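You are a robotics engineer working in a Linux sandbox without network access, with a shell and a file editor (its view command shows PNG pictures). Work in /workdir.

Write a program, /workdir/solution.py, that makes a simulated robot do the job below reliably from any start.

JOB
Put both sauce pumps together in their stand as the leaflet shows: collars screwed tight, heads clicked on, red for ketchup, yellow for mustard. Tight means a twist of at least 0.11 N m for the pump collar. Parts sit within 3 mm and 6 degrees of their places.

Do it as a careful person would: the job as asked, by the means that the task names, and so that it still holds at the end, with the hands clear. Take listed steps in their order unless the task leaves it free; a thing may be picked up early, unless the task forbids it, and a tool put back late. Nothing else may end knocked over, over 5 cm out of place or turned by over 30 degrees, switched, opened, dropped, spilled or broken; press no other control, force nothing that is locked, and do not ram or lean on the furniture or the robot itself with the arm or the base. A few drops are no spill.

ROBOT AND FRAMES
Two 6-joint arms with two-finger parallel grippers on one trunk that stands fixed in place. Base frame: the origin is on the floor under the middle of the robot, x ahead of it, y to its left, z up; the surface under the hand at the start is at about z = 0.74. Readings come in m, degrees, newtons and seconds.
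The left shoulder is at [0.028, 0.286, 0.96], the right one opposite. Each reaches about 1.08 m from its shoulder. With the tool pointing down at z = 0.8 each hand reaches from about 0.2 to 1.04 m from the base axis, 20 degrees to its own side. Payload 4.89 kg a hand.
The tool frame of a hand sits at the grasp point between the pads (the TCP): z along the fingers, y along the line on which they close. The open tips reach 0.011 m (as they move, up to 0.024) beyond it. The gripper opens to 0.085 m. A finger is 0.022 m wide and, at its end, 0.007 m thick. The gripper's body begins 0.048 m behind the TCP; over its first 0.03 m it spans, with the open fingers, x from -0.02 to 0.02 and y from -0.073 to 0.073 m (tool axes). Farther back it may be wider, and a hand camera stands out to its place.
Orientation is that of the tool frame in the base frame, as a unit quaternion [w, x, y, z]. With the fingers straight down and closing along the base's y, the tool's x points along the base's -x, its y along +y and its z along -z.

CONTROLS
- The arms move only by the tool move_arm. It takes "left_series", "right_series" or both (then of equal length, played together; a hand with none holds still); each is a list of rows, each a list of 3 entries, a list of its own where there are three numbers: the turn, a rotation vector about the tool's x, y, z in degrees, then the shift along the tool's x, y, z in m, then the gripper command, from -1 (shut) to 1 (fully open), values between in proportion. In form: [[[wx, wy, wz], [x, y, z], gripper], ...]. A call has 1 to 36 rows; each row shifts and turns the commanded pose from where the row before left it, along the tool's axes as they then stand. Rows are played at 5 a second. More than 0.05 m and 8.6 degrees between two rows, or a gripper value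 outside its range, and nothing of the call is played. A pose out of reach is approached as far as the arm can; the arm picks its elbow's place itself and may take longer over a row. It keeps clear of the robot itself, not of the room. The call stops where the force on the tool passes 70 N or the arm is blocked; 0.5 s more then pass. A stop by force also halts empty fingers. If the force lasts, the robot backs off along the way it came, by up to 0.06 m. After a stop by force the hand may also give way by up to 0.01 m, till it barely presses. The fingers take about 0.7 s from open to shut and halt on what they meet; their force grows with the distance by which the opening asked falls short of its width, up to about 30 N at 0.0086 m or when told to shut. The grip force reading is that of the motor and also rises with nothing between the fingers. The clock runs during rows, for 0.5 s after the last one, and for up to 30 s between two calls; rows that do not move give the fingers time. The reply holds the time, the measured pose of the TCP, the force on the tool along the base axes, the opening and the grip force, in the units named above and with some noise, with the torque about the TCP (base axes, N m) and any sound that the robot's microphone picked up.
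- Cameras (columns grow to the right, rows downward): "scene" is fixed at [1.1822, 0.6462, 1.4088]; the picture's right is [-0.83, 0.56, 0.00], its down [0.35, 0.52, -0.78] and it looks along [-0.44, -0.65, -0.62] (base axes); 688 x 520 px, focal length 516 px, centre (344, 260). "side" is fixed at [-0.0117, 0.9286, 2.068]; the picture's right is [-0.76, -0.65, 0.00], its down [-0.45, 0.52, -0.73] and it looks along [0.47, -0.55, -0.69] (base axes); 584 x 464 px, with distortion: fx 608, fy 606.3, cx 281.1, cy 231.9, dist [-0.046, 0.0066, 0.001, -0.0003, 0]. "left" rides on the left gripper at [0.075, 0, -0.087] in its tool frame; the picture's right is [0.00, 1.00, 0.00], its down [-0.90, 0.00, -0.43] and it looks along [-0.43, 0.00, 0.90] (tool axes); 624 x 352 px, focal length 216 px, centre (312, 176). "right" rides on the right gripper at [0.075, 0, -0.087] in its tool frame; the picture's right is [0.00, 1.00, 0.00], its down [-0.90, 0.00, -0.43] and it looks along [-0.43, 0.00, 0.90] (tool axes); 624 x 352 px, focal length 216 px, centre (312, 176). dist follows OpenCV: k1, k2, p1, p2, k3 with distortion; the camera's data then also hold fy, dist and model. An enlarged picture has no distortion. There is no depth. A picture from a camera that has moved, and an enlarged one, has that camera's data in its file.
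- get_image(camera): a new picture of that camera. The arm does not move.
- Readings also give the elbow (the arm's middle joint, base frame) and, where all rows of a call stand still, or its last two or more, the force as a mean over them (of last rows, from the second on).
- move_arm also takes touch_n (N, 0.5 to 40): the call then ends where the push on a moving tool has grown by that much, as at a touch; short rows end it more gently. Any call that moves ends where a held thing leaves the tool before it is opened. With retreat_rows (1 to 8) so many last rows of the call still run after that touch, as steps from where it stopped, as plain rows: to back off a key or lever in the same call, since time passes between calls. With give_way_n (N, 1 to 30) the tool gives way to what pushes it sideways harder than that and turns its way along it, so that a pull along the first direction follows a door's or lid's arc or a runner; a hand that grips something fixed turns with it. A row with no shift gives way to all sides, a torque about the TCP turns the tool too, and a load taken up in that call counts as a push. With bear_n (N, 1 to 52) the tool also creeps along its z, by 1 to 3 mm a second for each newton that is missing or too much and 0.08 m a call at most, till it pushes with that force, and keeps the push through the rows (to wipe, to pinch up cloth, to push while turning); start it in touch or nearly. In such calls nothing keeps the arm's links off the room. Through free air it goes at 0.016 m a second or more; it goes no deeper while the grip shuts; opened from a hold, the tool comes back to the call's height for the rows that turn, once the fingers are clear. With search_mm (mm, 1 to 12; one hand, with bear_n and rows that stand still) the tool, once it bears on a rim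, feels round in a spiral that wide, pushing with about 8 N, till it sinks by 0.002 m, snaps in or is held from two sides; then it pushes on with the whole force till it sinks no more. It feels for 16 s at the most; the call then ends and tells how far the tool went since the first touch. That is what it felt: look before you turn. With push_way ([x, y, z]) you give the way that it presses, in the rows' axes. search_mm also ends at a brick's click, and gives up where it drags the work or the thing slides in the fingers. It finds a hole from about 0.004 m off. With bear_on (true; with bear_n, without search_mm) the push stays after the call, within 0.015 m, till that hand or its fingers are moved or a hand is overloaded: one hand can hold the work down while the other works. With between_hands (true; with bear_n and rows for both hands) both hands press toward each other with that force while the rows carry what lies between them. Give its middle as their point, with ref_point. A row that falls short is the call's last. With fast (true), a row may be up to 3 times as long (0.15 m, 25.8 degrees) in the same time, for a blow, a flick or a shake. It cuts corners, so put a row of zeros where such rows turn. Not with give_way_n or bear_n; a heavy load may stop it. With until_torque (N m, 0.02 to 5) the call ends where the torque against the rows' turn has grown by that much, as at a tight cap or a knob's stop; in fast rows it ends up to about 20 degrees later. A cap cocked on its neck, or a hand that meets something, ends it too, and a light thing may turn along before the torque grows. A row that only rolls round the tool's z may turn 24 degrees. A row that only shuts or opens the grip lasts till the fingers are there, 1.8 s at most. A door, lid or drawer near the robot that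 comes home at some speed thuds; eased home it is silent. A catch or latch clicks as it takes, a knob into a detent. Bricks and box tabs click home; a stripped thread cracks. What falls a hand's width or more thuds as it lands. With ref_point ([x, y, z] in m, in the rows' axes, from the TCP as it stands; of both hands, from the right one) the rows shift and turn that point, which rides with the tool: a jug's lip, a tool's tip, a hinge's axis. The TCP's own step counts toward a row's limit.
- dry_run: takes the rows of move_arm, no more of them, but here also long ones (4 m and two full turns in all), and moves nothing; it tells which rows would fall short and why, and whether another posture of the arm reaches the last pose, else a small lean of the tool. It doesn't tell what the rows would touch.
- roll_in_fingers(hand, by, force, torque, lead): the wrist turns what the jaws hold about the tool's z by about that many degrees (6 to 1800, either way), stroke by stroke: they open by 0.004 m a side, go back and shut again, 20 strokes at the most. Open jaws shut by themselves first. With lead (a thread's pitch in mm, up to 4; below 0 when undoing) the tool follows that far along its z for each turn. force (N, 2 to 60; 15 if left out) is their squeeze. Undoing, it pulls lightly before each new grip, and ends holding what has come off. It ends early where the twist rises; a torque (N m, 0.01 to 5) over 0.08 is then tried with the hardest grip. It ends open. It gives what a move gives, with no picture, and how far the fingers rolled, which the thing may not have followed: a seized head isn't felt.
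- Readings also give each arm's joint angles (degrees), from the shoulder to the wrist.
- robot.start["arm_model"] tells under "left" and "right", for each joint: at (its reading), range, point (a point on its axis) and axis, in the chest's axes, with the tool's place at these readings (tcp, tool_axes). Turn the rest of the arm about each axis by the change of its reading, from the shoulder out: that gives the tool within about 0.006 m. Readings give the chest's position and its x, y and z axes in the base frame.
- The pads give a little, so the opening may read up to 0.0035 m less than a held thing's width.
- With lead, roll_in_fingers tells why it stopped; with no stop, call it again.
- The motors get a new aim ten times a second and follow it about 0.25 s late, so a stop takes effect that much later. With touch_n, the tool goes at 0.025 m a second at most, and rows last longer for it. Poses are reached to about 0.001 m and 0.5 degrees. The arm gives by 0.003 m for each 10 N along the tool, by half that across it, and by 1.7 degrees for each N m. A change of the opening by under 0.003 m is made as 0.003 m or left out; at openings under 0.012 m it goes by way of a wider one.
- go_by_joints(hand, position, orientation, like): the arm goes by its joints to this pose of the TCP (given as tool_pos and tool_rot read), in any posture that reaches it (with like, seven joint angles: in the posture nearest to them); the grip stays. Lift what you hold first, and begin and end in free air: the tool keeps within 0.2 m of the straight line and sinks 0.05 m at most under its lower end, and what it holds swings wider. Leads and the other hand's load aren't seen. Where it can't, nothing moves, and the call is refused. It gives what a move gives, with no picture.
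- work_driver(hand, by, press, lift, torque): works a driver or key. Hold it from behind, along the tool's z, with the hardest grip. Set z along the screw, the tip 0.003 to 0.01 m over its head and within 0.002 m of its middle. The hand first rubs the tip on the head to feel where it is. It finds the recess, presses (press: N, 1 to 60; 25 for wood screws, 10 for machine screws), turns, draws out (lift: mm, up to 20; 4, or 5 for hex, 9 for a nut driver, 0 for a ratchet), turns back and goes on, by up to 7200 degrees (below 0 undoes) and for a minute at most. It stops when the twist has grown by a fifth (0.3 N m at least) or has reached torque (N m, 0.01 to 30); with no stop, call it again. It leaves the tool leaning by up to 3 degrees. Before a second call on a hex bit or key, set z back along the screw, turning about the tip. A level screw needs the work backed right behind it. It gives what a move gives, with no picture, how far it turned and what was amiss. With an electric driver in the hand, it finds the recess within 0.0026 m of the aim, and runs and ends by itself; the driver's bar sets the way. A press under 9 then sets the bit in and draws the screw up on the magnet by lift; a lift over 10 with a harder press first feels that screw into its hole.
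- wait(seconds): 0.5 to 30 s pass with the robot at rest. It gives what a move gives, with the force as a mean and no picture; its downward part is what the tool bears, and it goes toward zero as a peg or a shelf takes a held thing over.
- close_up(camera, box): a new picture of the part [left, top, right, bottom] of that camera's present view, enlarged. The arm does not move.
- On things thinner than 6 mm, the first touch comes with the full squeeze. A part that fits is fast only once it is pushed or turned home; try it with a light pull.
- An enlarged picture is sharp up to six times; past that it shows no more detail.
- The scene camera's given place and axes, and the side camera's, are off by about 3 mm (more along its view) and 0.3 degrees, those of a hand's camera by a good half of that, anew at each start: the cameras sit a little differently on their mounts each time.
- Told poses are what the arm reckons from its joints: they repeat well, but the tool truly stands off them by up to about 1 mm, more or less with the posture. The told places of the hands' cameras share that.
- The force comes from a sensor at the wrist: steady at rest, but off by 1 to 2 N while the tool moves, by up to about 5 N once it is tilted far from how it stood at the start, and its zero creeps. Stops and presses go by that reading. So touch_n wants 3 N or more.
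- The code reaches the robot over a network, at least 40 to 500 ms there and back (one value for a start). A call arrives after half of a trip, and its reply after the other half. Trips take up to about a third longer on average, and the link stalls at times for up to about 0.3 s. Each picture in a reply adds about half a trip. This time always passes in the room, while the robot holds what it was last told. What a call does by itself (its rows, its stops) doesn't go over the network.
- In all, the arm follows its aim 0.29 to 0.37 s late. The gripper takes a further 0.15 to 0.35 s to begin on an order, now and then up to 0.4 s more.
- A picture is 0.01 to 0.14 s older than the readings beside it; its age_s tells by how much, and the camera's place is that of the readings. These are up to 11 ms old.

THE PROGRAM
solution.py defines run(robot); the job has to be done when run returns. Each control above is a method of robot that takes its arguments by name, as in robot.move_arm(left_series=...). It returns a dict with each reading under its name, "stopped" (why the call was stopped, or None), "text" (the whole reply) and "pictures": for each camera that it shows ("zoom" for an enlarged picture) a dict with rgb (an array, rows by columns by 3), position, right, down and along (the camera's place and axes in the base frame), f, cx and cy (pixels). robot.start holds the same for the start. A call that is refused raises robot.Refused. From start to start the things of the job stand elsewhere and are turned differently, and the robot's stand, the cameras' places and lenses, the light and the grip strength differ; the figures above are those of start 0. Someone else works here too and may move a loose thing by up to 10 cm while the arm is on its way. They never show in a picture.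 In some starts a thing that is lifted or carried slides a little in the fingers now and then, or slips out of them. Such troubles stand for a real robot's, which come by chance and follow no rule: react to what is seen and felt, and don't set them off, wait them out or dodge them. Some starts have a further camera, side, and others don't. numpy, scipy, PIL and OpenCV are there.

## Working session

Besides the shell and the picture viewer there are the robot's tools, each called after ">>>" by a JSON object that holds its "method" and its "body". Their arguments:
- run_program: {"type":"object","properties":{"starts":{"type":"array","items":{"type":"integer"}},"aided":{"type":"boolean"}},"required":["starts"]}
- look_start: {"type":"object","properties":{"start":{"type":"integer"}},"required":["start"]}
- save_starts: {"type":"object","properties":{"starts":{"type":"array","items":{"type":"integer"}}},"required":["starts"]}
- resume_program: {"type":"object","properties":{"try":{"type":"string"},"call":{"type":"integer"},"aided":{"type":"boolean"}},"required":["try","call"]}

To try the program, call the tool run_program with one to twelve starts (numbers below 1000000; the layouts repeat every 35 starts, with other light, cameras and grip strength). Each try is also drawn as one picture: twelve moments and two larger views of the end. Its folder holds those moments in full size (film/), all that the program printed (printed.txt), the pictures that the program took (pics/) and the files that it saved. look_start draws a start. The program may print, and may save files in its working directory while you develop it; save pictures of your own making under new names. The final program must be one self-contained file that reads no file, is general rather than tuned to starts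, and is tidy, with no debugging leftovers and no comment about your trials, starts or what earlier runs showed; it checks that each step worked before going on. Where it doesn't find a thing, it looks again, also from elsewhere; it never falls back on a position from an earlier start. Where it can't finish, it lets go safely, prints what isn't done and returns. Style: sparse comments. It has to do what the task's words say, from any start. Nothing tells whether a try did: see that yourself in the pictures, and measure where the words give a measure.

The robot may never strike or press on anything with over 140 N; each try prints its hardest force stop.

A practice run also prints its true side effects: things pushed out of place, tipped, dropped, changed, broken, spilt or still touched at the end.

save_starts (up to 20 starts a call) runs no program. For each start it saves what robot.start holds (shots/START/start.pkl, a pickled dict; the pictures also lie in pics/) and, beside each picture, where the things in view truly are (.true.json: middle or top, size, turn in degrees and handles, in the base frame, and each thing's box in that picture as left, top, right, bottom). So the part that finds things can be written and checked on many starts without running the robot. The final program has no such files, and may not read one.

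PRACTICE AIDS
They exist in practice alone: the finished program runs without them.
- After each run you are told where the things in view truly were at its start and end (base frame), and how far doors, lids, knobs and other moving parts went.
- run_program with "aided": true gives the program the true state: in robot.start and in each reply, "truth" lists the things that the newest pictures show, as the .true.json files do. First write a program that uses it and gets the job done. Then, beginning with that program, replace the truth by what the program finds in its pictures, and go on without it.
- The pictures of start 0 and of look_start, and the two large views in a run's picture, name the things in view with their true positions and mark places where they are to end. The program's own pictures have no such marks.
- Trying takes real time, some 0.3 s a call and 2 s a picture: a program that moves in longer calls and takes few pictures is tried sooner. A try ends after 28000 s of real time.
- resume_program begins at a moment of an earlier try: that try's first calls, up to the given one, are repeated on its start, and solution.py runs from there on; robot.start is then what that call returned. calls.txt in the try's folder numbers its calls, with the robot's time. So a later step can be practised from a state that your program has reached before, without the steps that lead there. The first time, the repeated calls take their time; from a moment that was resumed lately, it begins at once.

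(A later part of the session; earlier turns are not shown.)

```bash
cd /workdir; cat src/f_plan.py src/g_rig.py
```

```text
# ---------------------------------------------------------------- keeping clear

ROOM_SIDE = 0.8
FLOOR_CREDIT = 0.005    # the fingers may come this much nearer to a floor than to other things
BALL_AT = np.r_[0.3:1:5j, 2:3:10j, 3.33:5:6j, 5.33:6:3j]
BALL_RADII = np.interp(BALL_AT, (0, 2, 2.3, 2.9, 3, 5, 5.5), (0.065, 0.068, 0.05, 0.048, 0.056, 0.058, 0.045))
BALL_WEIGHTS = np.maximum(1 - np.abs(BALL_AT[:, None] - np.arange(7)), 0)


def arm_balls(hand, T):
    """The middles of balls that cover the arm at these tool poses."""
    corners = arm_at(hand, joints_for(hand, T)[0])[1]
    upper = corners[..., :2, :] + corners[..., 3:4, :] - corners[..., 2:3, :]
    return BALL_WEIGHTS @ np.concatenate([upper, corners[..., 1:, :]], -2)


def hand_solids(T, gap):
    return [(T @ solid.T, solid) for solid in gripper_boxes(gap) + [Tube(0, 42, -290, -145)]]


def arm_solids(hand, T, gap):
    return hand_solids(T, gap) + [(pose(p), Ball(r)) for p, r in zip(arm_balls(hand, T), BALL_RADII)]


@lru_cache(None)
def hand_skin(gap_mm, step):
    return np.vstack([box.skin(step if k < 8 else 1.7 * step) for k, box in enumerate(gripper_boxes(gap_mm * MM))])


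def skin(gap, step=0.006):
    return hand_skin(round(gap / MM), step)


def clearance(hand, poses, points, solids, side=ROOM_SIDE, floor=TABLE - FLOOR_CREDIT):
    """For each tool pose, how near the arm and some points that ride with the tool come to anything."""
    out = []
    for p, radii, limit in ((apply(poses, points), 0, 0.03), (arm_balls(hand, poses), BALL_RADII, 0.1)):
        room = np.minimum(p[..., 2] - floor, side - np.abs(p[..., 1]))
        out.append((np.minimum(distance(p, solids, limit), room) - radii).min(-1))
    return np.minimum(*out)


def sweep(T, way, steps):
    return np.array([shifted(T, way * s) for s in steps])


def joint_line(hand, A, B, step=0.045, turn=8.0):
    """Tool poses on the way from A to B that is straight in the joints, without A."""
    first, last = joints_for(hand, A)[0], joints_for(hand, B)[0]
    share = np.linspace(0, 1, 61)
    fine = arm_at(hand, first + np.outer(share, last - first))[0]
    turns = np.degrees(Rotation.from_matrix(np.swapaxes(fine[:-1, :3, :3], 1, 2) @ fine[1:, :3, :3]).magnitude())
    effort = np.r_[0, np.cumsum(np.maximum(np.linalg.norm(np.diff(fine[:, :3, 3], axis=0), axis=1) / step, turns / turn) + 1e-9)]
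    share = np.interp(np.linspace(0, effort[-1], int(effort[-1]) + 2)[1:], effort, share)
    return arm_at(hand, first + np.outer(share, last - first))[0]


def raised(hand, T, rise):
    """A pose higher by so much, drawn in toward the shoulder where it would be out of reach."""
    inward = unit((shoulder(hand) - T[:3, 3]) * (1, 1, 0))
    poses = sweep(shifted(T, UP * rise), inward, np.arange(0, 0.3, 0.01))
    within = np.flatnonzero(joints_for(hand, poses)[1] > 0)
    return poses[within[0]] if len(within) else None


def strain(hand, *poses):
    """A cost for poses near the ends of the joints' ranges; infinite beyond them."""
    margin = np.min([joints_for(hand, T)[1] for T in poses], 0)
    return np.where(margin > 0, np.maximum(1 - margin / 15, 0) ** 2 * 1.5, np.inf)


def travel(hand, A, B):
    return np.abs(joints_for(hand, A)[0] - joints_for(hand, B)[0]).max(-1) / 360


def cheapest(costs, extra, patience=60):
    """The best of some options, where each has a known cost and a further one that is slow to work out."""
    best, which, misses = np.inf, None, 0
    for k in np.argsort(costs):
        if not costs[k] < best - 0.05 or misses > patience:
            break
        total = costs[k] + extra(k)
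        misses += best < np.inf
        if total < best:
            best, which = total, k
    return best, which


# ---------------------------------------------------------------- grasps and seats

# Where a part may be gripped: its width there, that stretch of its axis, the lowest that a finger may reach, the leans
# of the tool, the step round the axis, and the grip's place off the axis, along and across the way the fingers close.
Zone = namedtuple('Zone', 'width bottom top lowest leans step along aside', defaults=(0, (), 15, 0, 0))
ZONES = {
    'jar': [Zone(4.6, 50, 85, 60, (0, 10, 20), along=r) for r in (42.25, -42.25)],
    'cover': [Zone(43, 10.5, 22, 11.5, (0, 10, 20, 30))],
    'barrel': [Zone(39, 85, 94, 74, (0, 15, 30, 45), 60), Zone(28.6, 5, 84, 38, (45, 55, 65, 75, 87))],
    'ball': [Zone(16, 4, 12, -3, (0, 10, 20, 30), aside=aside) for aside in (0, 4, -4)],
    'spring': [Zone(20, 2, 50, 21, (0, 15, 30, 45, 55, 65, 75, 90))],
    'plunger': [Zone(10, 25, 78, 28, (0, 15, 30, 45, 55, 65, 75, 85, 95)), Zone(21, 1, 14)],
    'collar': [Zone(39, 1, 17, 1.5, (0, 10, 20, 30, 45))],
    'head': [Zone(33.6, 12, 22, 4.5, (0, 10, 20, 30, 45, 60, 75))],
}
LYING = {'barrel': 86, 'spring': 90, 'plunger': 94}
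# In the leaflet's order: what a part goes onto, its height there, the height of the mouth that it enters,
# and the height that the fingers must stay above.
SEATS = {
    'jar': ('stand', 8, 50, 50), 'cover': ('jar', 79, 85, 85), 'barrel': ('cover', -63, 22, 22),
    'ball': ('barrel', 5, 106, 106), 'spring': ('barrel', 23, 106, 106), 'plunger': ('barrel', 73, 106, 106),
    'collar': ('barrel', 100.5, 151, 94), 'head': ('plunger', 67, 78, 40),
}
HOVER, ABOVE_MOUTH, BACK_OFF = 0.07, 0.014, 0.06
# The holding hand takes the cover's boss and the barrel's hexagon together. Heights are over the cover's foot.
HOLD_LEAN, HOLD_HEIGHT, HOLD_BACK, HOLD_AWAY, HOLD_OPENING = 79, 0.0248, 0.0125, 0.08, 0.062
# The turning hand swings about a point between its pads that lies on the pump's axis.
TURN_HEIGHT, TURN_PIVOT, TURN_AWAY, TURN_OPENING, STROKE_STEP = 0.0475, 0.0185, 0.055, 0.05, 8


def finger_low(G, width):
    """The height on a part that the fingers reach down to, for a tool pose in the part's frame."""
    return apply(G, np.array([(x, 0, fingertip(width)) for x in (-0.011, 0.011)]))[..., 2].min(-1)


def drop_for(kind, G, width):
    _, seat, _, ledge = SEATS[kind]
    return np.maximum((ledge + 1.5 - seat) * MM - finger_low(G, width), 0)


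@lru_cache(None)
def grips_for(kind, direct):
    """Ways to hold a part, but for the turn about its axis: the tool's pose, the width, a cost and the step.

    Direct ones let the part be put on its pump; the others only serve to move it.
    """
    out = []
    for zone in ZONES[kind]:
        width, length, stretch = zone.width * MM, zone.top - zone.bottom, np.arange(zone.bottom + 0.25, zone.top, 0.5)
        leans, lows = zone.leans, np.arange(zone.lowest, zone.top - 4, 1.5 if length < 20 else 5)
        if not direct:
            leans, lows = range(0, 181, 15), np.arange(zone.bottom - 10, zone.top, 4 if length < 20 else 9)
        for lean in sorted({sign * lean for lean in leans for sign in (1, -1)}):
            c, s = np.cos(np.radians(lean)), np.sin(np.radians(lean))
            for reach in (2, 4, 6, 9) if lean % 180 else (6,):
                for height in lows + reach * c + 11 * abs(s):
                    across, depth = (stretch - height) * s, reach + (stretch - height) * c
                    touched = depth[(np.abs(across) < 9.5) & (depth > 1) & (depth < 30)]
                    contact = min(0.5 * len(touched) / min(length, 18), 1)
                    if contact > 0.35:
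                        G = frame(np.array([zone.along, 0, height]) * MM, (0, s, -c), np.array([0, c, s]))
                        G = G @ pose((zone.aside * MM, 0, reach * MM - fingertip(width)))
                        cost = 3 * (1 - contact) ** 2 + 1.5 * max(1 - touched.max() / 18, 0) + abs(zone.aside) / 10
                        out.append((G, width, cost + direct * (abs(lean) / 40 + drop_for(kind, G, width) / 0.04), zone.step))
    if kind == 'plunger' and not direct:
        for reach in (0.002, 0.0035, 0.006):
            out += [(frame(UP * 0.039, EX, x) @ pose(UP * (reach - fingertip(0.078))), 0.078, 4 - 100 * reach, 15) for x in (EY, -EY)]
    return out


class Pump:
    def __init__(self, colour):
        self.colour, self.parts, self.tight = colour, {}, False

    def built(self):
        return [part for kind, part in self.parts.items() if kind != 'stand']

    def bears(self, thing):
        return np.linalg.norm((thing.middle - self.seat('jar')[:3, 3])[:2]) < 0.05

    def seat(self, kind, height=None):
        """The upright pose at a height on the thing that this kind of part goes onto, turned as the spout should be."""
        base, seat = self.parts[SEATS[kind][0]], SEATS[kind][1] if height is None else height
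        point = at(base.T, WELLS[self.colour] * MM if kind == 'jar' else 0, 0, SEATS[kind][2] * MM)
        if kind == 'collar':
            point = at(base.T, z=0.106)
        level = base.T[2, 3] + seat * MM
        return frame((*point[:2], level), UP, -self.parts['stand'].T[:3, 1])

    def mouth(self, kind):
        if kind == 'collar':
            return shifted(self.seat(kind), at(self.parts['plunger'].T, z=0.078) - self.seat(kind)[:3, 3])
        return self.seat(kind, SEATS[kind][2])


class Hand:
    def __init__(self, name, T):
        self.name, self.aim, self.gap, self.grip = name, T, OPEN, 1.0
        self.held = self.hold = self.width = None
        self.bias, self.mount_error, self.calm = np.zeros(6), np.zeros(3), 1

    def ask(self, opening):
        self.gap, self.grip = opening, min(2 * opening / OPEN - 1, 1.0)

    def skin(self, step):
        points = [skin(self.gap, step)]
        if self.held:
            points += [apply(inverse(self.hold), solid.skin(step)) for solid in self.held.shape.solids]
        return np.vstack(points)


class Placing:
    """The tool's poses for putting a part, held with the grip G, through a mouth to its seat."""

    def __init__(self, seat, mouth, G, opening, drop=0.0):
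        self.opening, self.drop = opening, drop
        self.final, self.entry = shifted(seat @ G, UP * drop), mouth @ G
        self.hover = shifted(self.entry, UP * ABOVE_MOUTH)
        self.away = self.final @ pose(-UP * BACK_OFF)


class Grasp:
    def __init__(self, hand, T, width, opening, lift):
        self.hand, self.T, self.width, self.opening = hand, T, width, opening
        self.hover, self.lifted = T @ pose(-UP * HOVER), shifted(T, UP * lift)


class Scene:
    """What is known to stand where, and plans for the arms among it."""

    def __init__(self, hands):
        self.hands, self.things = hands, []

    def obstacles(self, *without, sunk=FLOOR_CREDIT):
        out = []
        for thing in self.things:
            if thing not in without and all(thing is not hand.held for hand in self.hands.values()):
                solids = thing.solids()
                if thing.kind in FLOORS:
                    solids[0] = shifted(solids[0][0], -UP * sunk), solids[0][1]
                out += solids
        return out

    def floor_room(self, points):
        """For sets of points, how far they stay above the table and off the boards, whose edges may be a little off."""
        floors = [(thing.solids()[0][0], thing.shape.solids[0].half / MM + (1.5, 1.5, 0)) for thing in self.things if thing.kind in FLOORS]
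        solids = [(T, Box(*zip(-half, half))) for T, half in floors]
        return np.minimum(distance(points, solids, 0.002), points[..., 2] - TABLE).min(-1)

    def other(self, hand):
        return self.hands[OTHER[hand.name]]

    def other_arm(self, hand):
        other = self.other(hand)
        return arm_solids(other.name, other.aim, other.gap) + (other.held.solids() if other.held else [])

    def route(self, hand, goal):
        """Tool poses on a free way to the goal, over the tops of the loose parts."""
        solids, points, name = self.obstacles() + self.other_arm(hand), hand.skin(0.012), hand.name
        ends = np.array([hand.aim, goal])
        slack = clearance(name, ends, points, solids, ROOM_SIDE + 0.03)

        @lru_cache(None)
        def free(i, j):
            poses = joint_line(name, stops[i], stops[j], 0.025, 6)
            off = np.linalg.norm(apply(poses, points[::40])[:, None] - apply(ends, points[::40]), axis=-1).max(-1)
            needed = np.minimum((slack + 0.1 * off).min(1) - 0.004, 0.015)
            within = joints_for(name, poses)[1].min() > min(joints_for(name, ends)[1].min(), 0) - 1
            return within and np.all(clearance(name, poses, points, solids, ROOM_SIDE + 0.03) > needed)

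        stops = list(ends)
        if close(*ends, 0.04, 25) and free(0, 1):
            return [*joint_line(name, *ends), goal]
        lows = apply(ends, points)[..., 2].min(1)
        for extra in (0, 0.05, 0.11, 0.2):
            stops += [raised(name, T, max(TABLE + 0.135 - low, 0) + extra) for T, low in zip(ends, lows)]
        rng = np.random.default_rng(1)
        middles = rng.uniform((-35, -15, 50, 80, 60, -90), (35, 25, 115, 150, 120, 90), (40, 6))
        stops += list(arm_at(name, middles)[0])
        ways = [(0, i, *via, j, 1) for i in range(2, 10, 2) for j in range(3, 10, 2) for via in [(), *zip(range(10, 50))]
                if stops[i] is not None and stops[j] is not None]
        joints = [None if T is None else joints_for(name, T)[0] for T in stops]
        ways.sort(key=lambda way: 60 * len(way) + sum(np.linalg.norm(joints[i] - joints[j]) for i, j in zip(way, way[1:])))
        for way in ways:
            legs = list(zip(way, way[1:]))
            if all(free(*leg) for leg in legs[::-1]):
                legs = [(stops[i], stops[j]) for i, j in legs if not close(stops[i], stops[j], 1e-4, 0.01)]
                return [T for A, B in legs for T in (*joint_line(name, A, B), B)]
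        raise Trouble(f'the {name} arm has no free way')

    def placing(self, hand, part, G, width, pump):
        """The cost of the best way to put a part, held like this, on a pump or else on a board, and that way."""
        name, kind, solids = hand.name, part.kind, self.obstacles(part)
        opening, drop, neighbours = min(max(width + 0.012, 0.056 * (kind == 'barrel')), OPEN), 0.0, solids
        if pump:
            turns = spin([0] if kind == 'head' else np.arange(0, 360, 15) - bearing(pump.seat(kind)[:3, :3] @ G[:3, 1]))
            seats, mouths, costs, drop = pump.seat(kind) @ turns, pump.mouth(kind) @ turns, 0, drop_for(kind, G, width)
            neighbours = self.obstacles(part, *pump.parts.values())
        else:
            seats, costs = self.free_spots(part, G, width)
            mouths = shifted(seats, UP * 0.019)
        every = Placing(seats, mouths, G, opening, drop)
        costs = costs + strain(name, every.final, every.hover, every.away) + np.abs(joints_for(name, every.final)[0][:, 5]) / 300
        if hand.held:
            near = pump and np.linalg.norm((hand.aim - every.hover[0])[:3, 3]) < 0.12
            costs += travel(name, hand.aim, every.hover) * (8 if near else 0.5)

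        def crowding(k):
            way = Placing(seats[k], mouths[k], G, opening, drop)
            wide = clearance(name, np.array([way.final, way.hover, way.away]), skin(opening, 0.012), neighbours).min()
< truncated lines 299-334 >
...(slant / 50 - 1, 0), np.inf)
        for width in set(widths):
            for points, test in ((skin(width, 1), lambda p: self.floor_room(p) > 0.0013),
                                 (skin(min(width + 0.008, OPEN), 0.03), lambda p: distance(p, solids, 0.002).min(1) > 0)):
                some = np.flatnonzero((widths == width) & (costs < np.inf))
                for chunk in np.array_split(some, len(some) // 2000 + 1) if len(some) else []:
                    costs[chunk[~test(apply(poses[chunk], points))]] = np.inf
        keep = np.flatnonzero(costs < np.inf)
        options = [(hand, k) for hand in hands for k in keep]
        totals = [costs[keep] + strain(hand.name, poses[keep], poses[keep] @ pose(-UP * HOVER), shifted(poses[keep], UP * lift))
                  + 0.8 * np.clip(0.5 - 4 * SIDE[hand.name] * part.T[1, 3], 0, 3)
                  + travel(hand.name, hand.aim, poses[keep] @ pose(-UP * HOVER)) * (1 if len(hands) > 1 else 6) for hand in hands]
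        onward, found = {}, {}

        def crowding(n):
            hand, k = options[n]
            T, width, key = poses[k], widths[k], (hand.name, index[k], turns[k] if part.kind == 'head' else 0)
            if onward.get(key) == np.inf or any(close(T, R, 0.01, 12) for R in refused):
                return np.inf
            if distance(apply(T, skin(width + 0.002)), part.solids()).min() < -0.0005:
                return np.inf
            way_in, best = sweep(T, -T[:3, 2], (0, 0.01, 0.022, 0.035, 0.05, HOVER)), np.inf
            for opening in np.minimum(width + np.array([0.016, 0.008]), OPEN):
                fingers = apply(T, np.vstack([skin(width, 0.004), skin(opening, 0.004)]))
                if self.floor_room(fingers) > 0.0013 and distance(apply(way_in, skin(opening)), part.solids()).min() > 0.002:
                    room = clearance(hand.name, way_in, skin(opening), solids).min()
                    cost = 2.5 * max(1 - room / 0.006, 0) + 0.5 * (opening < width + 0.01)
                    if room > 0 and cost < best:
                        best, found[n] = cost, Grasp(hand, T, width, opening, lift)
                    if best < 0.5:
                        break
            if best == np.inf or clearance(hand.name, sweep(T, UP, np.linspace(0, lift, 5)), skin(width), solids).min() < 0:
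                return np.inf
            if key not in onward:
                onward[key] = self.placing(hand, part, inverse(part.T) @ T, width, pump)[0]
            return best + onward[key]

        return found.get(cheapest(np.concatenate(totals), crowding)[1])

    def viewpoint(self, hand, points, reach, heights, square_to=np.zeros(3), avoid=(), screens=()):
        """A free pose from which the hand's camera sees the points, from about that far and at one of these elevations."""
        target, solids, other_arm, name = points.mean(0), self.obstacles(), self.other_arm(hand), hand.name
        shade = solids_of([t for t in self.things if t.kind in ('leaflet', 'jar', 'barrel', 'cover') and t is not self.other(hand).held])
        grid = np.meshgrid(np.arange(0, 360, 20), heights, (-0.6, 0, 0.6), np.arange(0, 360, 30), (1, 0.75, 1.3))
        way, height, side, roll, scale = (values.ravel() for values in grid)
        back = heading(way) * np.cos(np.radians(height))[:, None] + np.outer(np.sin(np.radians(height)), UP)
        in_camera = frame(np.zeros(3), np.c_[side, np.full(len(side), -0.3), np.ones(len(side))], EX)
        poses = frame(target + reach * scale[:, None] * back, -back, heading(way + 90)) @ spin(roll) @ inverse(MOUNT @ in_camera)
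        costs = strain(name, poses) + 2 * travel(name, hand.aim, poses) + angle(poses[:, :3, 2], -UP) / 90 + (scale != 1)
        costs += 5 * (np.abs(heading(way) @ unit(square_to * (1, 1, 0))) - 0.4) ** 2 + (height - heights[0]) ** 2 / 1000

        @lru_cache(None)
        def unseen(*eye):
            return np.mean(blocked(points, np.array(eye), shade + list(screens), 0.001))

        def trouble(k):
            hidden = unseen(*at(poses[k] @ MOUNT).round(4))
            if hidden > 0.7 or clearance(name, poses[k], hand.skin(0.012), solids) < 0.025:
                return np.inf
            if clearance(name, poses[k], hand.skin(0.02), avoid) < 0.025:
                return np.inf
            return 4 * hidden + 2 * (clearance(name, poses[k], hand.skin(0.02), other_arm) < 0.025)

        k = cheapest(costs, trouble, 150)[1]
        if k is None:
            raise Trouble(f'the {name} camera has no view')
        return poses[k]

    def stroke(self, hand, point, lean, holder, solids):
        """The longest run of free poses in which a hand, leaning by so much, turns about the upright through a point."""
        middle = frame(point, -UP, -EX)
        turns = SIDE[hand.name] * joints_for(hand.name, middle)[0][5] + np.arange(-160, 161, STROKE_STEP)
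        poses, free = middle @ spin(turns) @ pose(-UP * abs(lean) * 0.00003, EY * lean) @ pose(-UP * TURN_PIVOT), True
        for T in (poses, poses @ pose(-UP * TURN_AWAY)):
            free &= np.isfinite(strain(hand.name, T))
            free &= clearance(hand.name, T, skin(TURN_OPENING, 0.012), solids + holder[12:]) > 0.012
            free &= clearance(hand.name, T, skin(TURN_OPENING, 0.012), holder[8:12]) > 0.002
        return poses[max(np.split(np.arange(len(free)), np.flatnonzero(~free)), key=len)[1:32]]

    def wrench(self, pump):
        """Which hand holds the barrel from the side and where, and the poses for a stroke of the other on the collar."""
        axis, ways = pump.parts['cover'].T[:3, 3], np.arange(0, 360, 10)
        level = heading(ways) * np.sin(np.radians(HOLD_LEAN)) - UP * np.cos(np.radians(HOLD_LEAN))
        holds = frame(axis + UP * HOLD_HEIGHT - level * HOLD_BACK, level, -UP)
        options = [(hand, T, lean) for hand in self.hands.values() for T in holds for lean in range(-36, 37, 12)]
        costs = [strain(hand.name, T, T @ pose(-UP * HOLD_AWAY)) + travel(hand.name, hand.aim, T) + abs(lean) / 10 for hand, T, lean in options]
        solids, strokes = self.obstacles(*pump.built()), {}

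        def crowding(k):
            holder, hold, lean = options[k]
            room = clearance(holder.name, sweep(hold, -hold[:3, 2], (0, 0.04, HOLD_AWAY)), skin(HOLD_OPENING), solids).min()
            if room < 0.003:
                return np.inf
            strokes[k] = self.stroke(self.other(holder), axis + UP * TURN_HEIGHT, lean, arm_solids(holder.name, hold, 0.044), solids)
            return np.inf if len(strokes[k]) < 7 else 2 * max(1 - room / 0.02, 0) + 20 / len(strokes[k]) - 0.64

        k = cheapest(np.array(costs), crowding)[1]
        if k is None:
            raise Trouble('no room for two hands at the pump')
        return *options[k][:2], strokes[k]


# ---------------------------------------------------------------- the robot

class Rig(Scene):
    """Moves the arms and takes pictures, and keeps track of both."""

    def __init__(self, robot):
        views = {name: View(robot.start['pictures'][name], np.zeros(3), OPEN) for name in SIDE}
        super().__init__({name: Hand(name, view.tool) for name, view in views.items()})
        self.robot, self.reading, self.lenses = robot, robot.start, views
        for hand in self.hands.values():
            self.compare(hand, hand.aim)

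    def read(self, hand, what):
        return np.array(self.reading[f'{hand.name}_{what}'], float)

    def tool(self, hand):
        """The tool's pose as last read, in the frame that its camera's pictures are in."""
        turn = Rotation.from_rotvec(hand.bias[3:], degrees=True) * Rotation.from_quat(np.roll(self.read(hand, 'tool_rot'), -1))
        return pose(self.read(hand, 'tool_pos') + hand.bias[:3], turn.as_rotvec(degrees=True))

    def compare(self, hand, pictured):
        T = self.tool(hand)
        hand.bias = hand.bias + np.r_[pictured[:3, 3] - T[:3, 3], T[:3, :3] @ turn_between(T, pictured)]

    def take(self, reading, moved=()):
        """Rows go on from the commanded pose, which isn't told: it is reckoned from the rows and the readings."""
        self.reading = reading
        for hand in self.hands.values():
            now, hand.gap = self.tool(hand), float(self.read(hand, 'finger_gap'))
            upset = reading['stopped'] or not close(now, hand.aim, 0.0025, 1.5)
            if upset or hand in moved:
                hand.calm = 0 if upset else hand.calm + 1
                share = 1 / np.clip(hand.calm, 1, 4)
                hand.aim = shifted(hand.aim @ pose(turn=turn_between(hand.aim, now) * share), (now - hand.aim)[:3, 3] * share)
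            if hand.held:
                hand.held.T = now @ inverse(hand.hold)
        for hand in self.hands.values():
            if hand.held and hand.gap < min(0.4 * hand.width, 0.004):
                part, hand.held = hand.held, None
                self.things.remove(part)
                raise Missing(f'the {part.kind} has slipped out')

    def play(self, paths, **options):
        """Moves the tools through their poses, and tells whether that went without a stop."""
        count = max(map(len, paths.values()))
        for first in range(0, count, 36):
            series, moved = {}, []
            for hand, poses in paths.items():
                poses = [hand.aim] + [poses[min(k, len(poses) - 1)] for k in range(first, min(count, first + 36))]
                series[hand.name + '_series'] = [
                    [turn_between(A, B).round(4).tolist(), (inverse(A) @ B)[:3, 3].round(6).tolist(), float(hand.grip)]
                    for A, B in zip(poses, poses[1:])]
                moved += [hand] * any(not close(hand.aim, T, 1e-6, 1e-4) for T in poses)
                hand.aim = poses[-1]
            wanted = {hand: hand.aim for hand in paths}
            try:
                reading = self.robot.move_arm(**series, **options)
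            except self.robot.Refused as refusal:
                self.take(self.robot.wait(seconds=0.5))
                raise Trouble(f'a move was refused: {refusal}')
            debug('play', self, paths, options, reading)
            self.take(reading, moved)
            if self.reading['stopped'] or any(not close(hand.aim, T, 0.004, 2) for hand, T in wanted.items()):
                return False
        return True

    def fingers(self, hand, opening):
        hand.ask(opening)
        self.play({hand: [hand.aim]})

    def creep(self, hand, *legs, touch=5):
        """Goes to each pose in turn, in steps of the given length, until the tool meets something."""
        poses = [hand.aim]
        for goal, step in legs:
            poses += line(poses[-1], goal, step, 3)
        return self.play({hand: poses[1:]}, touch_n=touch)

    def back_off(self, hand, opening, length):
        """Opens the fingers and draws them straight back."""
        hand.held = None
        self.fingers(hand, opening)
        clear, away = hand.aim @ pose(-UP * 0.02), hand.aim @ pose(-UP * length)
        self.play({hand: line(hand.aim, clear, 0.005) + line(clear, away, 0.02) + [away]})

    def go(self, hand, goal, opening=None, make_room=True):
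        """Takes a free way to the goal; the other arm is parked if it is in the way."""
        if make_room:
            self.make_room(hand, goal)
        if opening is not None:
            hand.ask(opening)
        for _ in range(3):
            try:
                way = self.route(hand, goal)
            except Trouble:
                if not make_room:
                    raise
                self.park(self.other(hand))
                way = self.route(hand, goal)
            if self.play({hand: way}):
                return
            if self.reading['stopped']:
                break
        raise Missing(f'the {hand.name} arm was stopped on its way')

    def make_room(self, hand, *poses):
        if clearance(hand.name, np.array(poses), hand.skin(0.012), self.other_arm(hand), np.inf, -np.inf).min() < 0.015:
            self.park(self.other(hand))

    def park(self, hand):
        goal = frame((0.5, 0.42 * SIDE[hand.name], 1.06), -UP, -EX)
        if not close(hand.aim, goal, 0.01, 5):
            self.go(hand, goal, make_room=False)

    def pixels(self, hand, points):
        local, lens = apply(inverse(self.tool(hand) @ MOUNT), points), self.lenses[hand.name]
        return np.clip(lens.centre + lens.f * local[:, :2] / np.maximum(local[:, 2:], 0.02), 0, lens.size)

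    def enlarge(self, hand, middle, share):
        """A new picture of that share of the hand camera's width, round a pixel."""
        size = self.lenses[hand.name].size
        half = np.clip(share, 1 / 6, 1) * size / 2
        middle = np.clip(middle, half, size - half)
        box = np.rint(np.r_[middle - half, middle + half]).astype(int).tolist()
        picture = self.robot.close_up(camera=hand.name, box=box)['pictures']['zoom']
        self.compare(hand, View.camera(picture) @ inverse(MOUNT))
        return picture

    def view(self, hand, picture):
        view = View(picture, hand.mount_error, hand.gap)
        view.hand += hand_solids(self.other(hand).aim, self.other(hand).gap)
        debug('view', self, hand, view)
        return view

    def look(self, hand, points):
        uv = self.pixels(hand, points)
        share = 1.1 * (np.ptp(uv, axis=0) / self.lenses[hand.name].size).max()
        return self.view(hand, self.enlarge(hand, (uv.min(0) + uv.max(0)) / 2, share))

    def calibrate(self):
        """Finds how each camera sits on its hand, from the open fingers."""
        self.play({hand: line(hand.aim, shifted(hand.aim, UP * (1.05 - hand.aim[2, 3]))) for hand in self.hands.values()})
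        for hand in self.hands.values():
            picture = self.enlarge(hand, self.lenses[hand.name].size * (0.5, 0.676), 0.5)
            error, score = mount_error(picture, hand.gap)
            hand.mount_error = error * (score > 0.25)
            debug('note', f'{hand.name} mount {error * 1000} {score:.2f}')

    def scan(self, shift):
        """Pictures of the whole table from above; both arms sweep toward the left."""
        def spot(hand, k):
            side = SIDE[hand.name]
            k = k if side > 0 else 7 - k
            T = frame(np.zeros(3), -UP + EX * 0.25 * (k % 2), -side * EY)
            return shifted(T, np.array(shift) + ((0.69, 0.87)[k % 2], side * (0.08 * k - 0.03), 1.135) - at(T @ MOUNT))

        hands, views = list(self.hands.values()), []
        for hand in hands[::-1]:
            self.go(hand, spot(hand, 0))
        for k in range(8):
            if k and not self.play({hand: line(hand.aim, spot(hand, k)) for hand in hands}):
                raise Trouble('the arms were stopped over the table')
            for hand in hands:
                column = self.pixels(hand, np.array([(0.8, hand.aim[1, 3], TABLE)]))[0, 0]
                views.append(self.view(hand, self.enlarge(hand, (column, 0), 0.564)))
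                views[-1].hand += hand.held.solids() if hand.held else []
        return views
```

```bash
cd /workdir; cat src/h_job.py
```

```text
# ---------------------------------------------------------------- the job

SEARCH_ORDER = (*FLAT, 'jar', 'cover', 'head', 'barrel', 'collar', 'plunger', 'spring', 'ball')
SCAN_SHIFTS = ((0, 0, 0), (-0.06, 0.04, 0), (-0.12, -0.04, 0))
LANDMARKS = {'jar': 'stand', 'cover': 'jar', 'barrel': 'cover', 'ball': 'barrel', 'spring': 'barrel', 'plunger': 'barrel',
             'collar': 'barrel', 'head': 'cover'}
PROBES = np.vstack([around(0.0012, 0, 6), around(0.0023, 0, 12)])
PITCH, TIGHT, TIGHT_HEIGHT = 0.003, 0.18, 94.5
ATTEMPTS = 9


def holds(gap, width):
    return max(0.45 * width, width - 0.007) < gap < width + 0.007


class Job(Rig):
    def __init__(self, robot):
        super().__init__(robot)
        self.pumps = [Pump(colour) for colour in WELLS]
        self.mistaken, self.refused, self.shifts = [], [], cycle(SCAN_SHIFTS)

    def loose(self, *kinds):
        taken = [part for pump in self.pumps for part in pump.built()] + [hand.held for hand in self.hands.values()]
        return [thing for thing in self.things if thing.kind in kinds and thing not in taken]

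    def others(self, *without):
        return solids_of([thing for thing in self.things if thing not in without])

    def nearest_hand(self, point):
        return self.hands['left' if point[1] > 0 else 'right']

    # ------------------------------------------------------------ looking round

    def survey(self):
        """Finds everything that is neither held nor on a pump, and tells whether that was all."""
        search = Search(self.scan(next(self.shifts)), (0.44, -0.64), (1.12, 0.64))
        built = [part for pump in self.pumps for part in pump.built()]
        held = [hand.held for hand in self.hands.values() if hand.held]
        known = [thing for thing in self.loose(*SEARCH_ORDER) if search.confirms(thing, self.others(thing))]
        for thing in known + built:
            search.explain(thing)

        def credible(thing):
            return not any(kind == thing.kind and np.linalg.norm(thing.middle - place) < 0.008 for kind, place in self.mistaken)

        for kind in SEARCH_ORDER:
            count = (1 if kind in FLAT else 2) - sum(thing.kind == kind for thing in known + held)
            known += search.find(kind, count, known, credible) if count else []
            if kind == 'stand':
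                self.set_stand([thing for thing in known if thing.kind == kind])
                known += built
        self.things = known + held
        debug('survey', self, search.views)
        return len(self.things) == len(FLAT) + 2 * len(SEATS)

    def set_stand(self, found):
        if not found:
            raise Missing('the stand is not to be seen')
        stand = found[0]
        stand.T = frame((*stand.T[:2, 3], TABLE), UP, stand.T[:3, 0])
        for pump in self.pumps:
            for part in pump.built():
                part.T = stand.T @ inverse(pump.parts['stand'].T) @ part.T
            pump.parts['stand'] = stand

    def look_round(self):
        if not self.survey():
            self.survey()

    def choose(self, pump, kind):
        """A part that lies on the pump already; else a head by its colour, or the part from that head's board."""
        parts = [part for part in self.loose(kind) if kind != 'head' or part.colour == pump.colour]
        if not parts:
            self.mistaken = []
            raise Missing(f'no {kind} is to be seen')
        heads = [(head.middle, 1 if head.colour == pump.colour else -1) for head in self.loose('head')]
        return min(parts, key=lambda part: sum(sign * np.linalg.norm(part.middle - place) for place, sign in heads) - 10 * pump.bears(part))

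    def inspect(self, hand, part):
        """Measures a loose part, and what is next to it, from close by."""
        points = body(part)
        view = self.look(hand, points + 0.012 * unit(points - part.middle))
        trial, others = Thing(part.kind, part.T), self.others(part)
        spread = freedom((0.003, 0.003, 0.001), (1, 1, 5) if part.axis[2] > 0.999 else 4)
        refit(fit(trial, [view], spread, others, 600), [view], spread, others, trial.axis[2] < 0.7)
        score = judge(trial, [view], others)
        debug('fit', self, 'inspect', [view], trial, part.T, others, score)
        if score < 0.25 or trial.colour != part.colour:
            self.mistaken.append((part.kind, part.middle))
            self.refused.append(hand.aim @ pose(UP * HOVER))
            self.things.remove(part)
            raise Missing(f'the {part.kind} is not where it was')
        for floor in (TABLE, BOARD_TOP):
            if abs(lowest(trial) - floor) < 0.0025:
                ray = trial.middle - view.eye
                trial.T = shifted(trial.T, ray * (floor - lowest(trial)) / min(ray[2], -0.5 * np.linalg.norm(ray)))
        part.T = trial.T
        for thing in self.loose(*SEARCH_ORDER):
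            if thing is not part and distance(points, thing.solids()).min() < 0.02:
                trial = fit(Thing(thing.kind, thing.T), [view], freedom((0.002, 0.002, 0), 0), self.others(thing))
                thing.T = trial.T if trial.score > 0.4 and trial.seen > 0.05 else thing.T

    # ------------------------------------------------------------ picking up

    def hover(self, part, pump):
        """Brings a hand over a part, in a way that suits where it is to go, and returns the grasp, if there is any."""
        lift, hand = 0.05, None
        if pump and pump.bears(part):
            lift = max(lift, pump.mouth(part.kind)[2, 3] - lowest(part) + ABOVE_MOUTH)
        for looks_taken in range(5):
            grasp = hand and self.grasp(part, [hand], pump, lift, self.refused)
            grasp = grasp or self.grasp(part, list(self.hands.values()), pump, lift, self.refused)
            if grasp is None or grasp.hand is hand and close(hand.aim, grasp.hover, 0.012 * looks_taken, 10 * looks_taken):
                return grasp
            hand = grasp.hand
            debug('grasp', self, part, grasp)
            if pump:
                way = self.placing(hand, part, inverse(part.T) @ grasp.T, grasp.width, pump)[1]
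                self.post_watcher(hand, pump, part.kind, way.hover, way.final, way.away, grasp.hover, grasp.T)
            self.make_room(hand, grasp.T, grasp.lifted)
            self.go(hand, grasp.hover, grasp.opening)
            self.inspect(hand, part)
        raise Trouble(f'the {part.kind} does not keep still')

    def pick(self, part, grasp):
        hand = grasp.hand
        hand.ask(grasp.opening)
        self.play({hand: line(hand.aim, grasp.hover, 0.01, 4) + [grasp.hover] * 2})
        self.creep(hand, (grasp.T @ pose(-UP * 0.008), 0.005), (grasp.T, 0.002))
        if close(self.tool(hand), grasp.T, 0.003, 2):
            if self.reading['stopped']:
                self.play({hand: [shifted(hand.aim, UP * 0.001)]})
            self.fingers(hand, 0)
            debug('note', f'shut {hand.gap * 1000:.1f} for {grasp.width * 1000:.1f}')
            if holds(hand.gap, grasp.width):
                hand.held, hand.hold, hand.width = part, inverse(part.T) @ grasp.T, grasp.width
                if self.creep(hand, (grasp.lifted, 0.005), touch=12):
                    return hand
                self.creep(hand, (grasp.T, 0.003))
        self.refused.append(grasp.T)
        self.back_off(hand, grasp.opening, HOVER)
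        raise Missing(f'the {part.kind} could not be taken')

    def set_down(self, hand):
        part = hand.held
        way = self.placing(hand, part, hand.hold, hand.width, None)[1]
        if way is None:
            raise Trouble(f'there is no place for the {part.kind}')
        debug('note', f'set down {part.kind} at {at(way.final) * 1000} tilt {angle((way.final @ inverse(hand.hold))[:3, 2], UP):.0f}')
        self.go(hand, way.hover)
        self.creep(hand, (way.hover, 1), (shifted(way.final, UP * 0.006), 0.004), (shifted(way.final, -UP * 0.002), 0.001), touch=4)
        self.back_off(hand, way.opening, BACK_OFF)
        self.refused = []

    def free_up(self, part):
        """Moves a part that cannot be taken as it lies to a better place, or else what is next to it."""
        hand = self.nearest_hand(part.middle)
        self.go(hand, self.viewpoint(hand, body(part), 0.18, (80, 60)), OPEN)
        self.inspect(hand, part)
        for thing in sorted(self.loose(*SEATS), key=lambda thing: np.linalg.norm(thing.middle - part.middle)):
            grasp = np.linalg.norm(thing.middle - part.middle) < 0.11 and self.hover(thing, None)
            if grasp:
                return self.set_down(self.pick(thing, grasp))

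    def fetch(self, pump, kind):
        """Takes the next part for a pump, and returns the hand that has it."""
        part = self.choose(pump, kind)
        grasp = self.hover(part, pump)
        if grasp is None:
            self.free_up(part)
            grasp = self.hover(part, pump)
        if grasp is None:
            self.refused = []
            raise Trouble(f'the {kind} cannot be taken as it lies')
        return self.pick(part, grasp)

    # ------------------------------------------------------------ measuring at the pump

    def post_watcher(self, hand, pump, kind, T, *more):
        """Brings the other camera to where it sees the mouth from the side, across this hand's view from T and out of its way."""
        watcher, mouth = self.other(hand), pump.mouth(kind)[:3, 3]
        points = mouth + np.vstack([around(0.012, z) for z in (0.002, 0.02)])
        avoid = [solid for P in (T, shifted(T, UP * 0.05), *more) for solid in arm_solids(hand.name, P, OPEN)]
        goal = self.viewpoint(watcher, points, 0.27, (25, 38, 55), at(T @ MOUNT) - mouth, avoid, hand_solids(T, 0.04))
        if not close(watcher.aim, goal, 0.01, 3):
            self.go(watcher, goal, OPEN)

    def observe(self, hand, pump, part):
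        """Pictures of a part at its pump from both hands, made to agree on where the pump stands."""
        landmark, mouth = pump.parts[LANDMARKS[part.kind]], pump.mouth(part.kind)[:3, 3]
        points, others = body(landmark), self.others(landmark)
        near = (np.linalg.norm((points - mouth)[:, :2], axis=1) < 0.055) & (points[:, 2] > points[:, 2].max() - 0.025)
        points = np.vstack([body(part), points[near]])
        own, side = self.look(hand, points), self.look(self.other(hand), points)
        turn = {'barrel': 5, 'stand': 0.3}.get(landmark.kind, 0)
        mine = fit(Thing(landmark.kind, landmark.T), [own], freedom((0.002, 0.002, 0), (0, 0, turn)), others, 600)
        debug('fit', self, 'landmark', [own], mine, landmark.T, others)
        place = mine.T if mine.score > 0.25 and mine.seen > 0.04 else landmark.T
        twin = fit(Thing(landmark.kind, place), [side], freedom(0.002, 0), others, 800)
        debug('fit', self, 'twin', [side], twin, place, others)
        if twin.score < 0.2:
            raise Missing(f'the {landmark.kind} is not where it was')
        side.eye, shift = side.eye + (place - twin.T)[:3, 3], (place - landmark.T)[:3, 3]
        for thing in pump.built() + [part] * (part is not hand.held):
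            thing.T = shifted(thing.T, shift)
        landmark.T = place
        if part.kind in ('collar', 'head'):
            plunger = pump.parts['plunger']
            trial = fit(Thing('plunger', plunger.T), [own, side], freedom((0.001, 0.001, 0), (1, 1, 0)), self.others(plunger), 600)
            debug('fit', self, 'stem', [own, side], trial, plunger.T, self.others(plunger))
            plunger.T = trial.T if trial.score > 0.3 and trial.seen > 0.05 else plunger.T
        return [own, side]

    def measure(self, part, views, *elsewhere):
        """Fits a part near its expected pose, or, failing that, farther from it. Tells whether it was seen."""
        others, best = self.others(part), None
        for k, T in enumerate([part.T, part.T, *elsewhere]):
            spread = freedom(0.005 if k else 0.0015, 0 if part.kind == 'ball' else 8 if k else 2)
            trial = refit(fit(Thing(part.kind, T), views, spread, others, 1500), views, spread * 0.5, others, False)
            best = trial if best is None or trial.score > best.score + 0.03 else best
            if k and best.score > 0.42:
                break
        debug('fit', self, 'part', views, best, part.T, others)
        part.T = best.T if best.score > 0.25 else part.T
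        return best.score > 0.25

    def seated(self, hand, pump, part):
        """Looks whether a part sits at its place."""
        if part.kind in ('ball', 'spring'):
            part.T = pump.seat(part.kind)
            return self.in_bore(pump, part) or self.things.remove(part)
        views = self.observe(hand, pump, part)
        seat = pump.seat(part.kind)
        if not self.measure(part, views, shifted(seat, UP * 0.008), pump.mouth(part.kind) @ inverse(seat) @ part.T):
            return self.things.remove(part)
        off = (part.T - seat)[:3, 3]
        debug('note', f'seated: off {off * 1000} tilt {angle(part.axis, UP):.1f} yaw {wrap(bearing(part.T[:3, 0]) - bearing(seat[:3, 0])):.1f}')
        askew = part.kind == 'head' and angle(part.T[:3, 0], seat[:3, 0]) > 3.5
        if abs(off[2]) > 0.0025 or np.linalg.norm(off[:2]) > 0.003 or angle(part.axis, UP) > 4.5 or askew:
            return False
        part.T = frame((*part.T[:2, 3], seat[2, 3]), part.axis if part.kind == 'plunger' else UP, part.T[:3, 0])
        return True

    def in_bore(self, pump, part):
        """Looks down the barrel: its foot is black until the ball lies there, and so is its ledge until the spring stands on it."""
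        barrel = pump.parts['barrel']
        top, hand = at(barrel.T, z=0.107), self.nearest_hand(barrel.middle)
        self.go(hand, self.viewpoint(hand, top + around(0.005, 0), 0.17, (89.9,)))
        self.play({hand: [hand.aim]})
        view = self.look(hand, top + around(0.024, 0))
        trial = fit(Thing('barrel', barrel.T), [view], freedom((0.002, 0.002, 0), (0, 0, 5)), tries=400)
        debug('fit', self, 'bore', [view], trial, barrel.T, ())
        if trial.score < 0.25:
            raise Missing('the barrel is not where it was')
        grey, steps = view.rgb.mean(2), np.arange(-1.5, 1.6, 0.25)

        def brightness(r, z, x=0, y=0):
            return np.percentile(sample(grey, view.project(apply(trial.T, (around(r, z, 40) + (x, y, 0)) * MM))[0][None]), 70)

        level = brightness(4, 20) if part.kind == 'ball' else min(brightness(10, 23, x, y) for x in steps for y in steps)
        debug('note', f'bore {part.kind} {level / brightness(11, 55):.2f}')
        return level > 0.5 * brightness(11, 55)

    def landed(self, pump, kind):
        """Looks on the pump for a part that is nowhere on the table, and returns it if it sits right there."""
        part, hand = Thing(kind, pump.seat(kind), pump.colour), self.nearest_hand(pump.seat(kind)[:3, 3])
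        part.colour = {'head': pump.colour, 'ball': 'glitter', 'spring': 'glitter', 'plunger': 'dark', 'collar': 'dark'}.get(kind)
        self.things.append(part)
        if kind not in ('ball', 'spring'):
            self.go(hand, self.viewpoint(hand, at(pump.mouth(kind)) + around(0.012, 0.01), 0.2, (55, 70)))
            self.post_watcher(hand, pump, kind, hand.aim)
        return part if self.seated(hand, pump, part) else None

    # ------------------------------------------------------------ putting on

    def align(self, hand, pump):
        """Brings the held part over its mouth, by what both cameras show."""
        part = hand.held
        way = self.placing(hand, part, hand.hold, hand.width, pump)[1]
        for _ in range(4):
            if way is None:
                break
            self.post_watcher(hand, pump, part.kind, way.hover, way.final, way.away)
            if not close(hand.aim, way.hover, 0.02, 10):
                self.go(hand, shifted(way.hover, UP * 0.025))
            arrived = self.creep(hand, (way.hover, 0.005), (way.hover, 1))
            views = self.observe(hand, pump, part)
            slid = [shifted(part.T, -UP * length) for length in (0.009, 0.018)]
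            swung = [turned(part.T, at(hand.aim, z=0.012), hand.aim[:3, 1] * turn) for turn in (-18, 18) if part.kind != 'ball']
            if not self.measure(part, views, *slid, *swung):
                break
            hand.hold = inverse(part.T) @ views[0].tool
            way = self.placing(hand, part, hand.hold, hand.width, pump)[1]
            if arrived and way and close(hand.aim, way.hover, 0.003, 2.5):
                return way
        self.set_down(hand)
        raise Missing(f'the {part.kind} could not be lined up as it was held')

    def lower(self, hand, way, probes):
        """Lowers the held part through its mouth, feeling beside it where it catches, and tells whether it went in."""
        depth = (way.entry - way.final)[2, 3]
        enough, end = depth - 0.001 if hand.held.kind == 'head' else 0.002, shifted(way.final, -UP * 0.0012 * (way.drop == 0))
        legs = [(way.hover, 0.001), (way.hover, 1), (shifted(way.entry, UP * 0.004), 0.004)]
        if depth > 0.02:
            legs += [(shifted(way.entry, -UP * 0.004), 0.0015), (shifted(way.final, UP * 0.008), 0.004)]
        self.creep(hand, *[leg for leg in legs if leg[0][2, 3] > way.final[2, 3]], (end, 0.0015))
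        for probe in [*probes, None]:
            short = (self.tool(hand) - way.final)[2, 3]
            debug('note', f'lowered: short {short * 1000:.1f} of depth {depth * 1000:.1f}, drop {way.drop * 1000:.1f}')
            if short < enough or probe is None:
                return short < enough
            start = shifted(way.final, probe + UP * (short + 0.002))
            self.play({hand: [shifted(hand.aim, UP * 0.002), start, start]})
            self.creep(hand, (shifted(end, probe), 0.0015))

    def click(self, hand, pump, way):
        """Pushes a head home; if the grip is too weak for that, the fingertips press on its top."""
        self.creep(hand, (shifted(hand.aim, -UP * 0.02), 0.0015), touch=24)
        heard, head = 'snap' in self.reading['text'], hand.held
        self.back_off(hand, way.opening, BACK_OFF)
        head.T = pump.seat('head')
        if not heard:
            top = at(head.T, z=head.shape.height + fingertip(0))
            poses = frame(top, -UP, heading(np.arange(0, 360, 30)))
            press = poses[np.argmin(strain(hand.name, poses, shifted(poses, UP * BACK_OFF)) + travel(hand.name, hand.aim, poses))]
            self.go(hand, shifted(press, UP * 0.035))
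            self.fingers(hand, 0)
            self.creep(hand, (shifted(press, UP * 0.012), 0.004), (shifted(press, -UP * 0.01), 0.0015), touch=28)
            self.play({hand: line(hand.aim, shifted(press, UP * BACK_OFF), 0.01)})
            self.fingers(hand, OPEN)

    def insert(self, hand, pump):
        part = hand.held
        for probes in ((), PROBES):
            way = self.align(hand, pump)
            if self.lower(hand, way, probes):
                break
            self.play({hand: line(hand.aim, way.hover, 0.005)})
        else:
            raise Trouble(f'the {part.kind} caught on its way down')
        if part.kind == 'head':
            self.click(hand, pump, way)
        else:
            self.back_off(hand, way.opening, BACK_OFF)
            part.T = shifted(part.T, -UP * way.drop)
        if not self.seated(hand, pump, part):
            raise Missing(f'the {part.kind} does not sit right')
        return part

    def put_on(self, pump, kind):
        hand, part = next((hand for hand in self.hands.values() if hand.held), None), None
        if hand is None and len(self.loose(kind)) < sum(kind not in other.parts for other in self.pumps):
            part = not any(map(pump.bears, self.loose(kind))) and self.landed(pump, kind)
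        pump.parts[kind] = part or self.insert(hand or self.fetch(pump, kind), pump)
        self.mistaken, self.refused = [], []

    # ------------------------------------------------------------ the collar

    @contextmanager
    def reached_in(self, hand, goal, opening, length):
        """The hand goes straight on to the goal, and lets go and draws back whatever happens there."""
        try:
            if not self.creep(hand, (goal @ pose(-UP * length), 0.002), (goal, 0.005)):
                raise Trouble(f'the {hand.name} hand met something at the pump')
            yield
        finally:
            self.back_off(hand, opening, length)

    def clamp(self, hand, width):
        self.fingers(hand, 0)
        debug('note', f'clamp {hand.gap * 1000:.1f}')
        if not holds(hand.gap, width):
            raise Trouble(f'the {hand.name} hand has no hold at the pump')

    def offset(self, view, thing, spread, starts=(0,)):
        """How far a built part is off its known place, as this picture has it."""
        trials = [fit(Thing(thing.kind, shifted(thing.T, start)), [view], spread, self.others(thing), 600) for start in starts]
        trial = max(trials, key=lambda trial: trial.score)
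        debug('fit', self, 'offset', [view], trial, thing.T, self.others(thing))
        if trial.score < 0.2:
            raise Missing(f'the {thing.kind} is not where it was')
        return (trial.T - thing.T)[:3, 3]

    def screw(self, turner, first, span):
        """One stroke on the collar, in small steps once it bites. Tells whether the collar got tight."""
        def turned_on(T, degrees, pitch=PITCH):
            return shifted(turned(T, at(T, z=TURN_PIVOT), -UP * degrees), -UP * pitch * degrees / 360)

        def torque():
            return (self.read(turner, 'ft_torque') - np.cross(TURN_PIVOT * turner.aim[:3, 2], self.read(turner, 'force')))[2]

        self.play({turner: [turner.aim] * 2})
        idle, used, twist, bites = torque(), 0, 0, 0
        self.clamp(turner, 0.039)
        while twist < TIGHT and used < span + (12 if bites else -4):
            if bites:
                self.play({turner: [turned_on(turner.aim, 3 if twist > 0.1 else 6)] * 3})
            else:
                rows = [turned_on(turner.aim, turn) for turn in np.linspace(0, span - used, int((span - used) / 8) + 2)[1:]]
                bites = 0 if self.play({turner: rows}, until_torque=0.08) else 5
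            used = wrap(bearing(first[:3, 1]) - bearing(turner.aim[:3, 1]) - 150) + 150
            twist = abs(torque() - idle)
            bites = 4 if twist > 0.06 else max(bites - 1, 0)
            debug('note', f'twist {twist:.3f} at {used:.0f}')
        if twist < TIGHT:
            self.fingers(turner, TURN_OPENING)
            self.play({turner: [turned_on(first, turn, 0) for turn in np.arange(used, 0, -STROKE_STEP)] + [first] * 2})
        return twist >= TIGHT

    def side_look(self, hand, pump):
        """How far the pump is off its known place, and how high the collar stands over the barrel's hexagon."""
        cover, collar = pump.parts['cover'], pump.parts['collar']
        view = self.look(hand, np.vstack([body(cover), body(collar)]))
        off = self.offset(view, cover, freedom((0.001, 0.002, 0.001), 0, hand.aim[:3, :3]))
        collar.T = pump.seat('collar', TIGHT_HEIGHT)
        gap = (self.offset(view, collar, freedom(0.001, 0), off + np.outer((0, 0.003, 0.006), UP)) - off)[2]
        collar.T = shifted(collar.T, UP * gap)
        debug('note', f'collar gap {gap * 1000:.1f}')
        return off, gap

    def screw_down(self, turner, collar, stroke):
        self.go(turner, stroke[0] @ pose(-UP * TURN_AWAY), TURN_OPENING, make_room=False)
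        view = self.look(turner, body(collar) + 0.01 * unit(body(collar) - collar.middle))
        off = self.offset(view, collar, freedom((0.002, 0.002, 0.001), 0))
        first, span = shifted(stroke[0], (at(collar.T) + off - at(stroke[0], z=TURN_PIVOT)) * (1, 1, 0)), STROKE_STEP * (len(stroke) - 1)
        with self.reached_in(turner, first, TURN_OPENING, TURN_AWAY):
            return any(self.screw(turner, first, span) for _ in range(1400 // span))

    def tighten(self, pump):
        """One hand keeps the barrel from turning while the other screws the collar down."""
        holder, hold, stroke = self.wrench(pump)
        turner, across = self.other(holder), hold[:3, 1]
        debug('note', f'holder {holder.name} way {bearing(hold[:3, 2]):.0f} stroke {len(stroke) * 8 - 8} lean {angle(stroke[0][:3, 2], -UP):.0f}')
        if clearance(turner.name, turner.aim, turner.skin(0.012), arm_solids(holder.name, hold, OPEN)) < 0.02:
            self.park(turner)
        self.go(holder, hold @ pose(-UP * HOLD_AWAY), HOLD_OPENING)
        off, gap = self.side_look(holder, pump)
        if not pump.tight:
            with self.reached_in(holder, shifted(hold, across * (across @ off)), HOLD_OPENING, HOLD_AWAY):
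                self.clamp(holder, 0.044)
                pump.tight = self.screw_down(turner, pump.parts['collar'], stroke)
            off, gap = self.side_look(holder, pump)
        pump.tight = pump.tight and gap < 0.002
        if not pump.tight:
            raise Trouble('the collar is not down and tight')

    # ------------------------------------------------------------ the whole

    def persist(self, step, *arguments):
        """Does a step; after a mishap does it again, with a new look round where that may help."""
        unsure = not self.things
        for attempt in range(ATTEMPTS):
            try:
                if unsure:
                    self.look_round()
                return step(*arguments)
            except Trouble as trouble:
                print(f'Mishap: {trouble}.')
                unsure = isinstance(trouble, Missing) or attempt % 2 == 1 or not self.things
                debug('trouble', self, trouble)
        raise Trouble('too many mishaps')

    def work(self):
        self.calibrate()
        for kind in SEATS:
            for pump in self.pumps:
                debug('note', f'=== {kind} {pump.colour}')
                self.persist(self.put_on, pump, kind)
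                if kind == 'collar':
                    self.persist(self.tighten, pump)

    def stand_clear(self):
        for hand in self.hands.values():
            with suppress(Trouble):
                if hand.held:
                    self.set_down(hand)
        for hand in self.hands.values():
            with suppress(Trouble):
                self.park(hand)

    def left_to_do(self):
        for pump in self.pumps:
            steps = [f'put on the {kind}' for kind in SEATS if kind not in pump.parts] + ['tighten the collar'] * (not pump.tight)
            if steps:
                yield f'Not done on the {pump.colour} pump: ' + ', '.join(steps) + '.'


def run(robot):
    job = Job(robot)
    with suppress(Trouble):
        job.work()
    job.stand_clear()
    print('\n'.join(job.left_to_do()) or 'Both pumps are assembled.')
```

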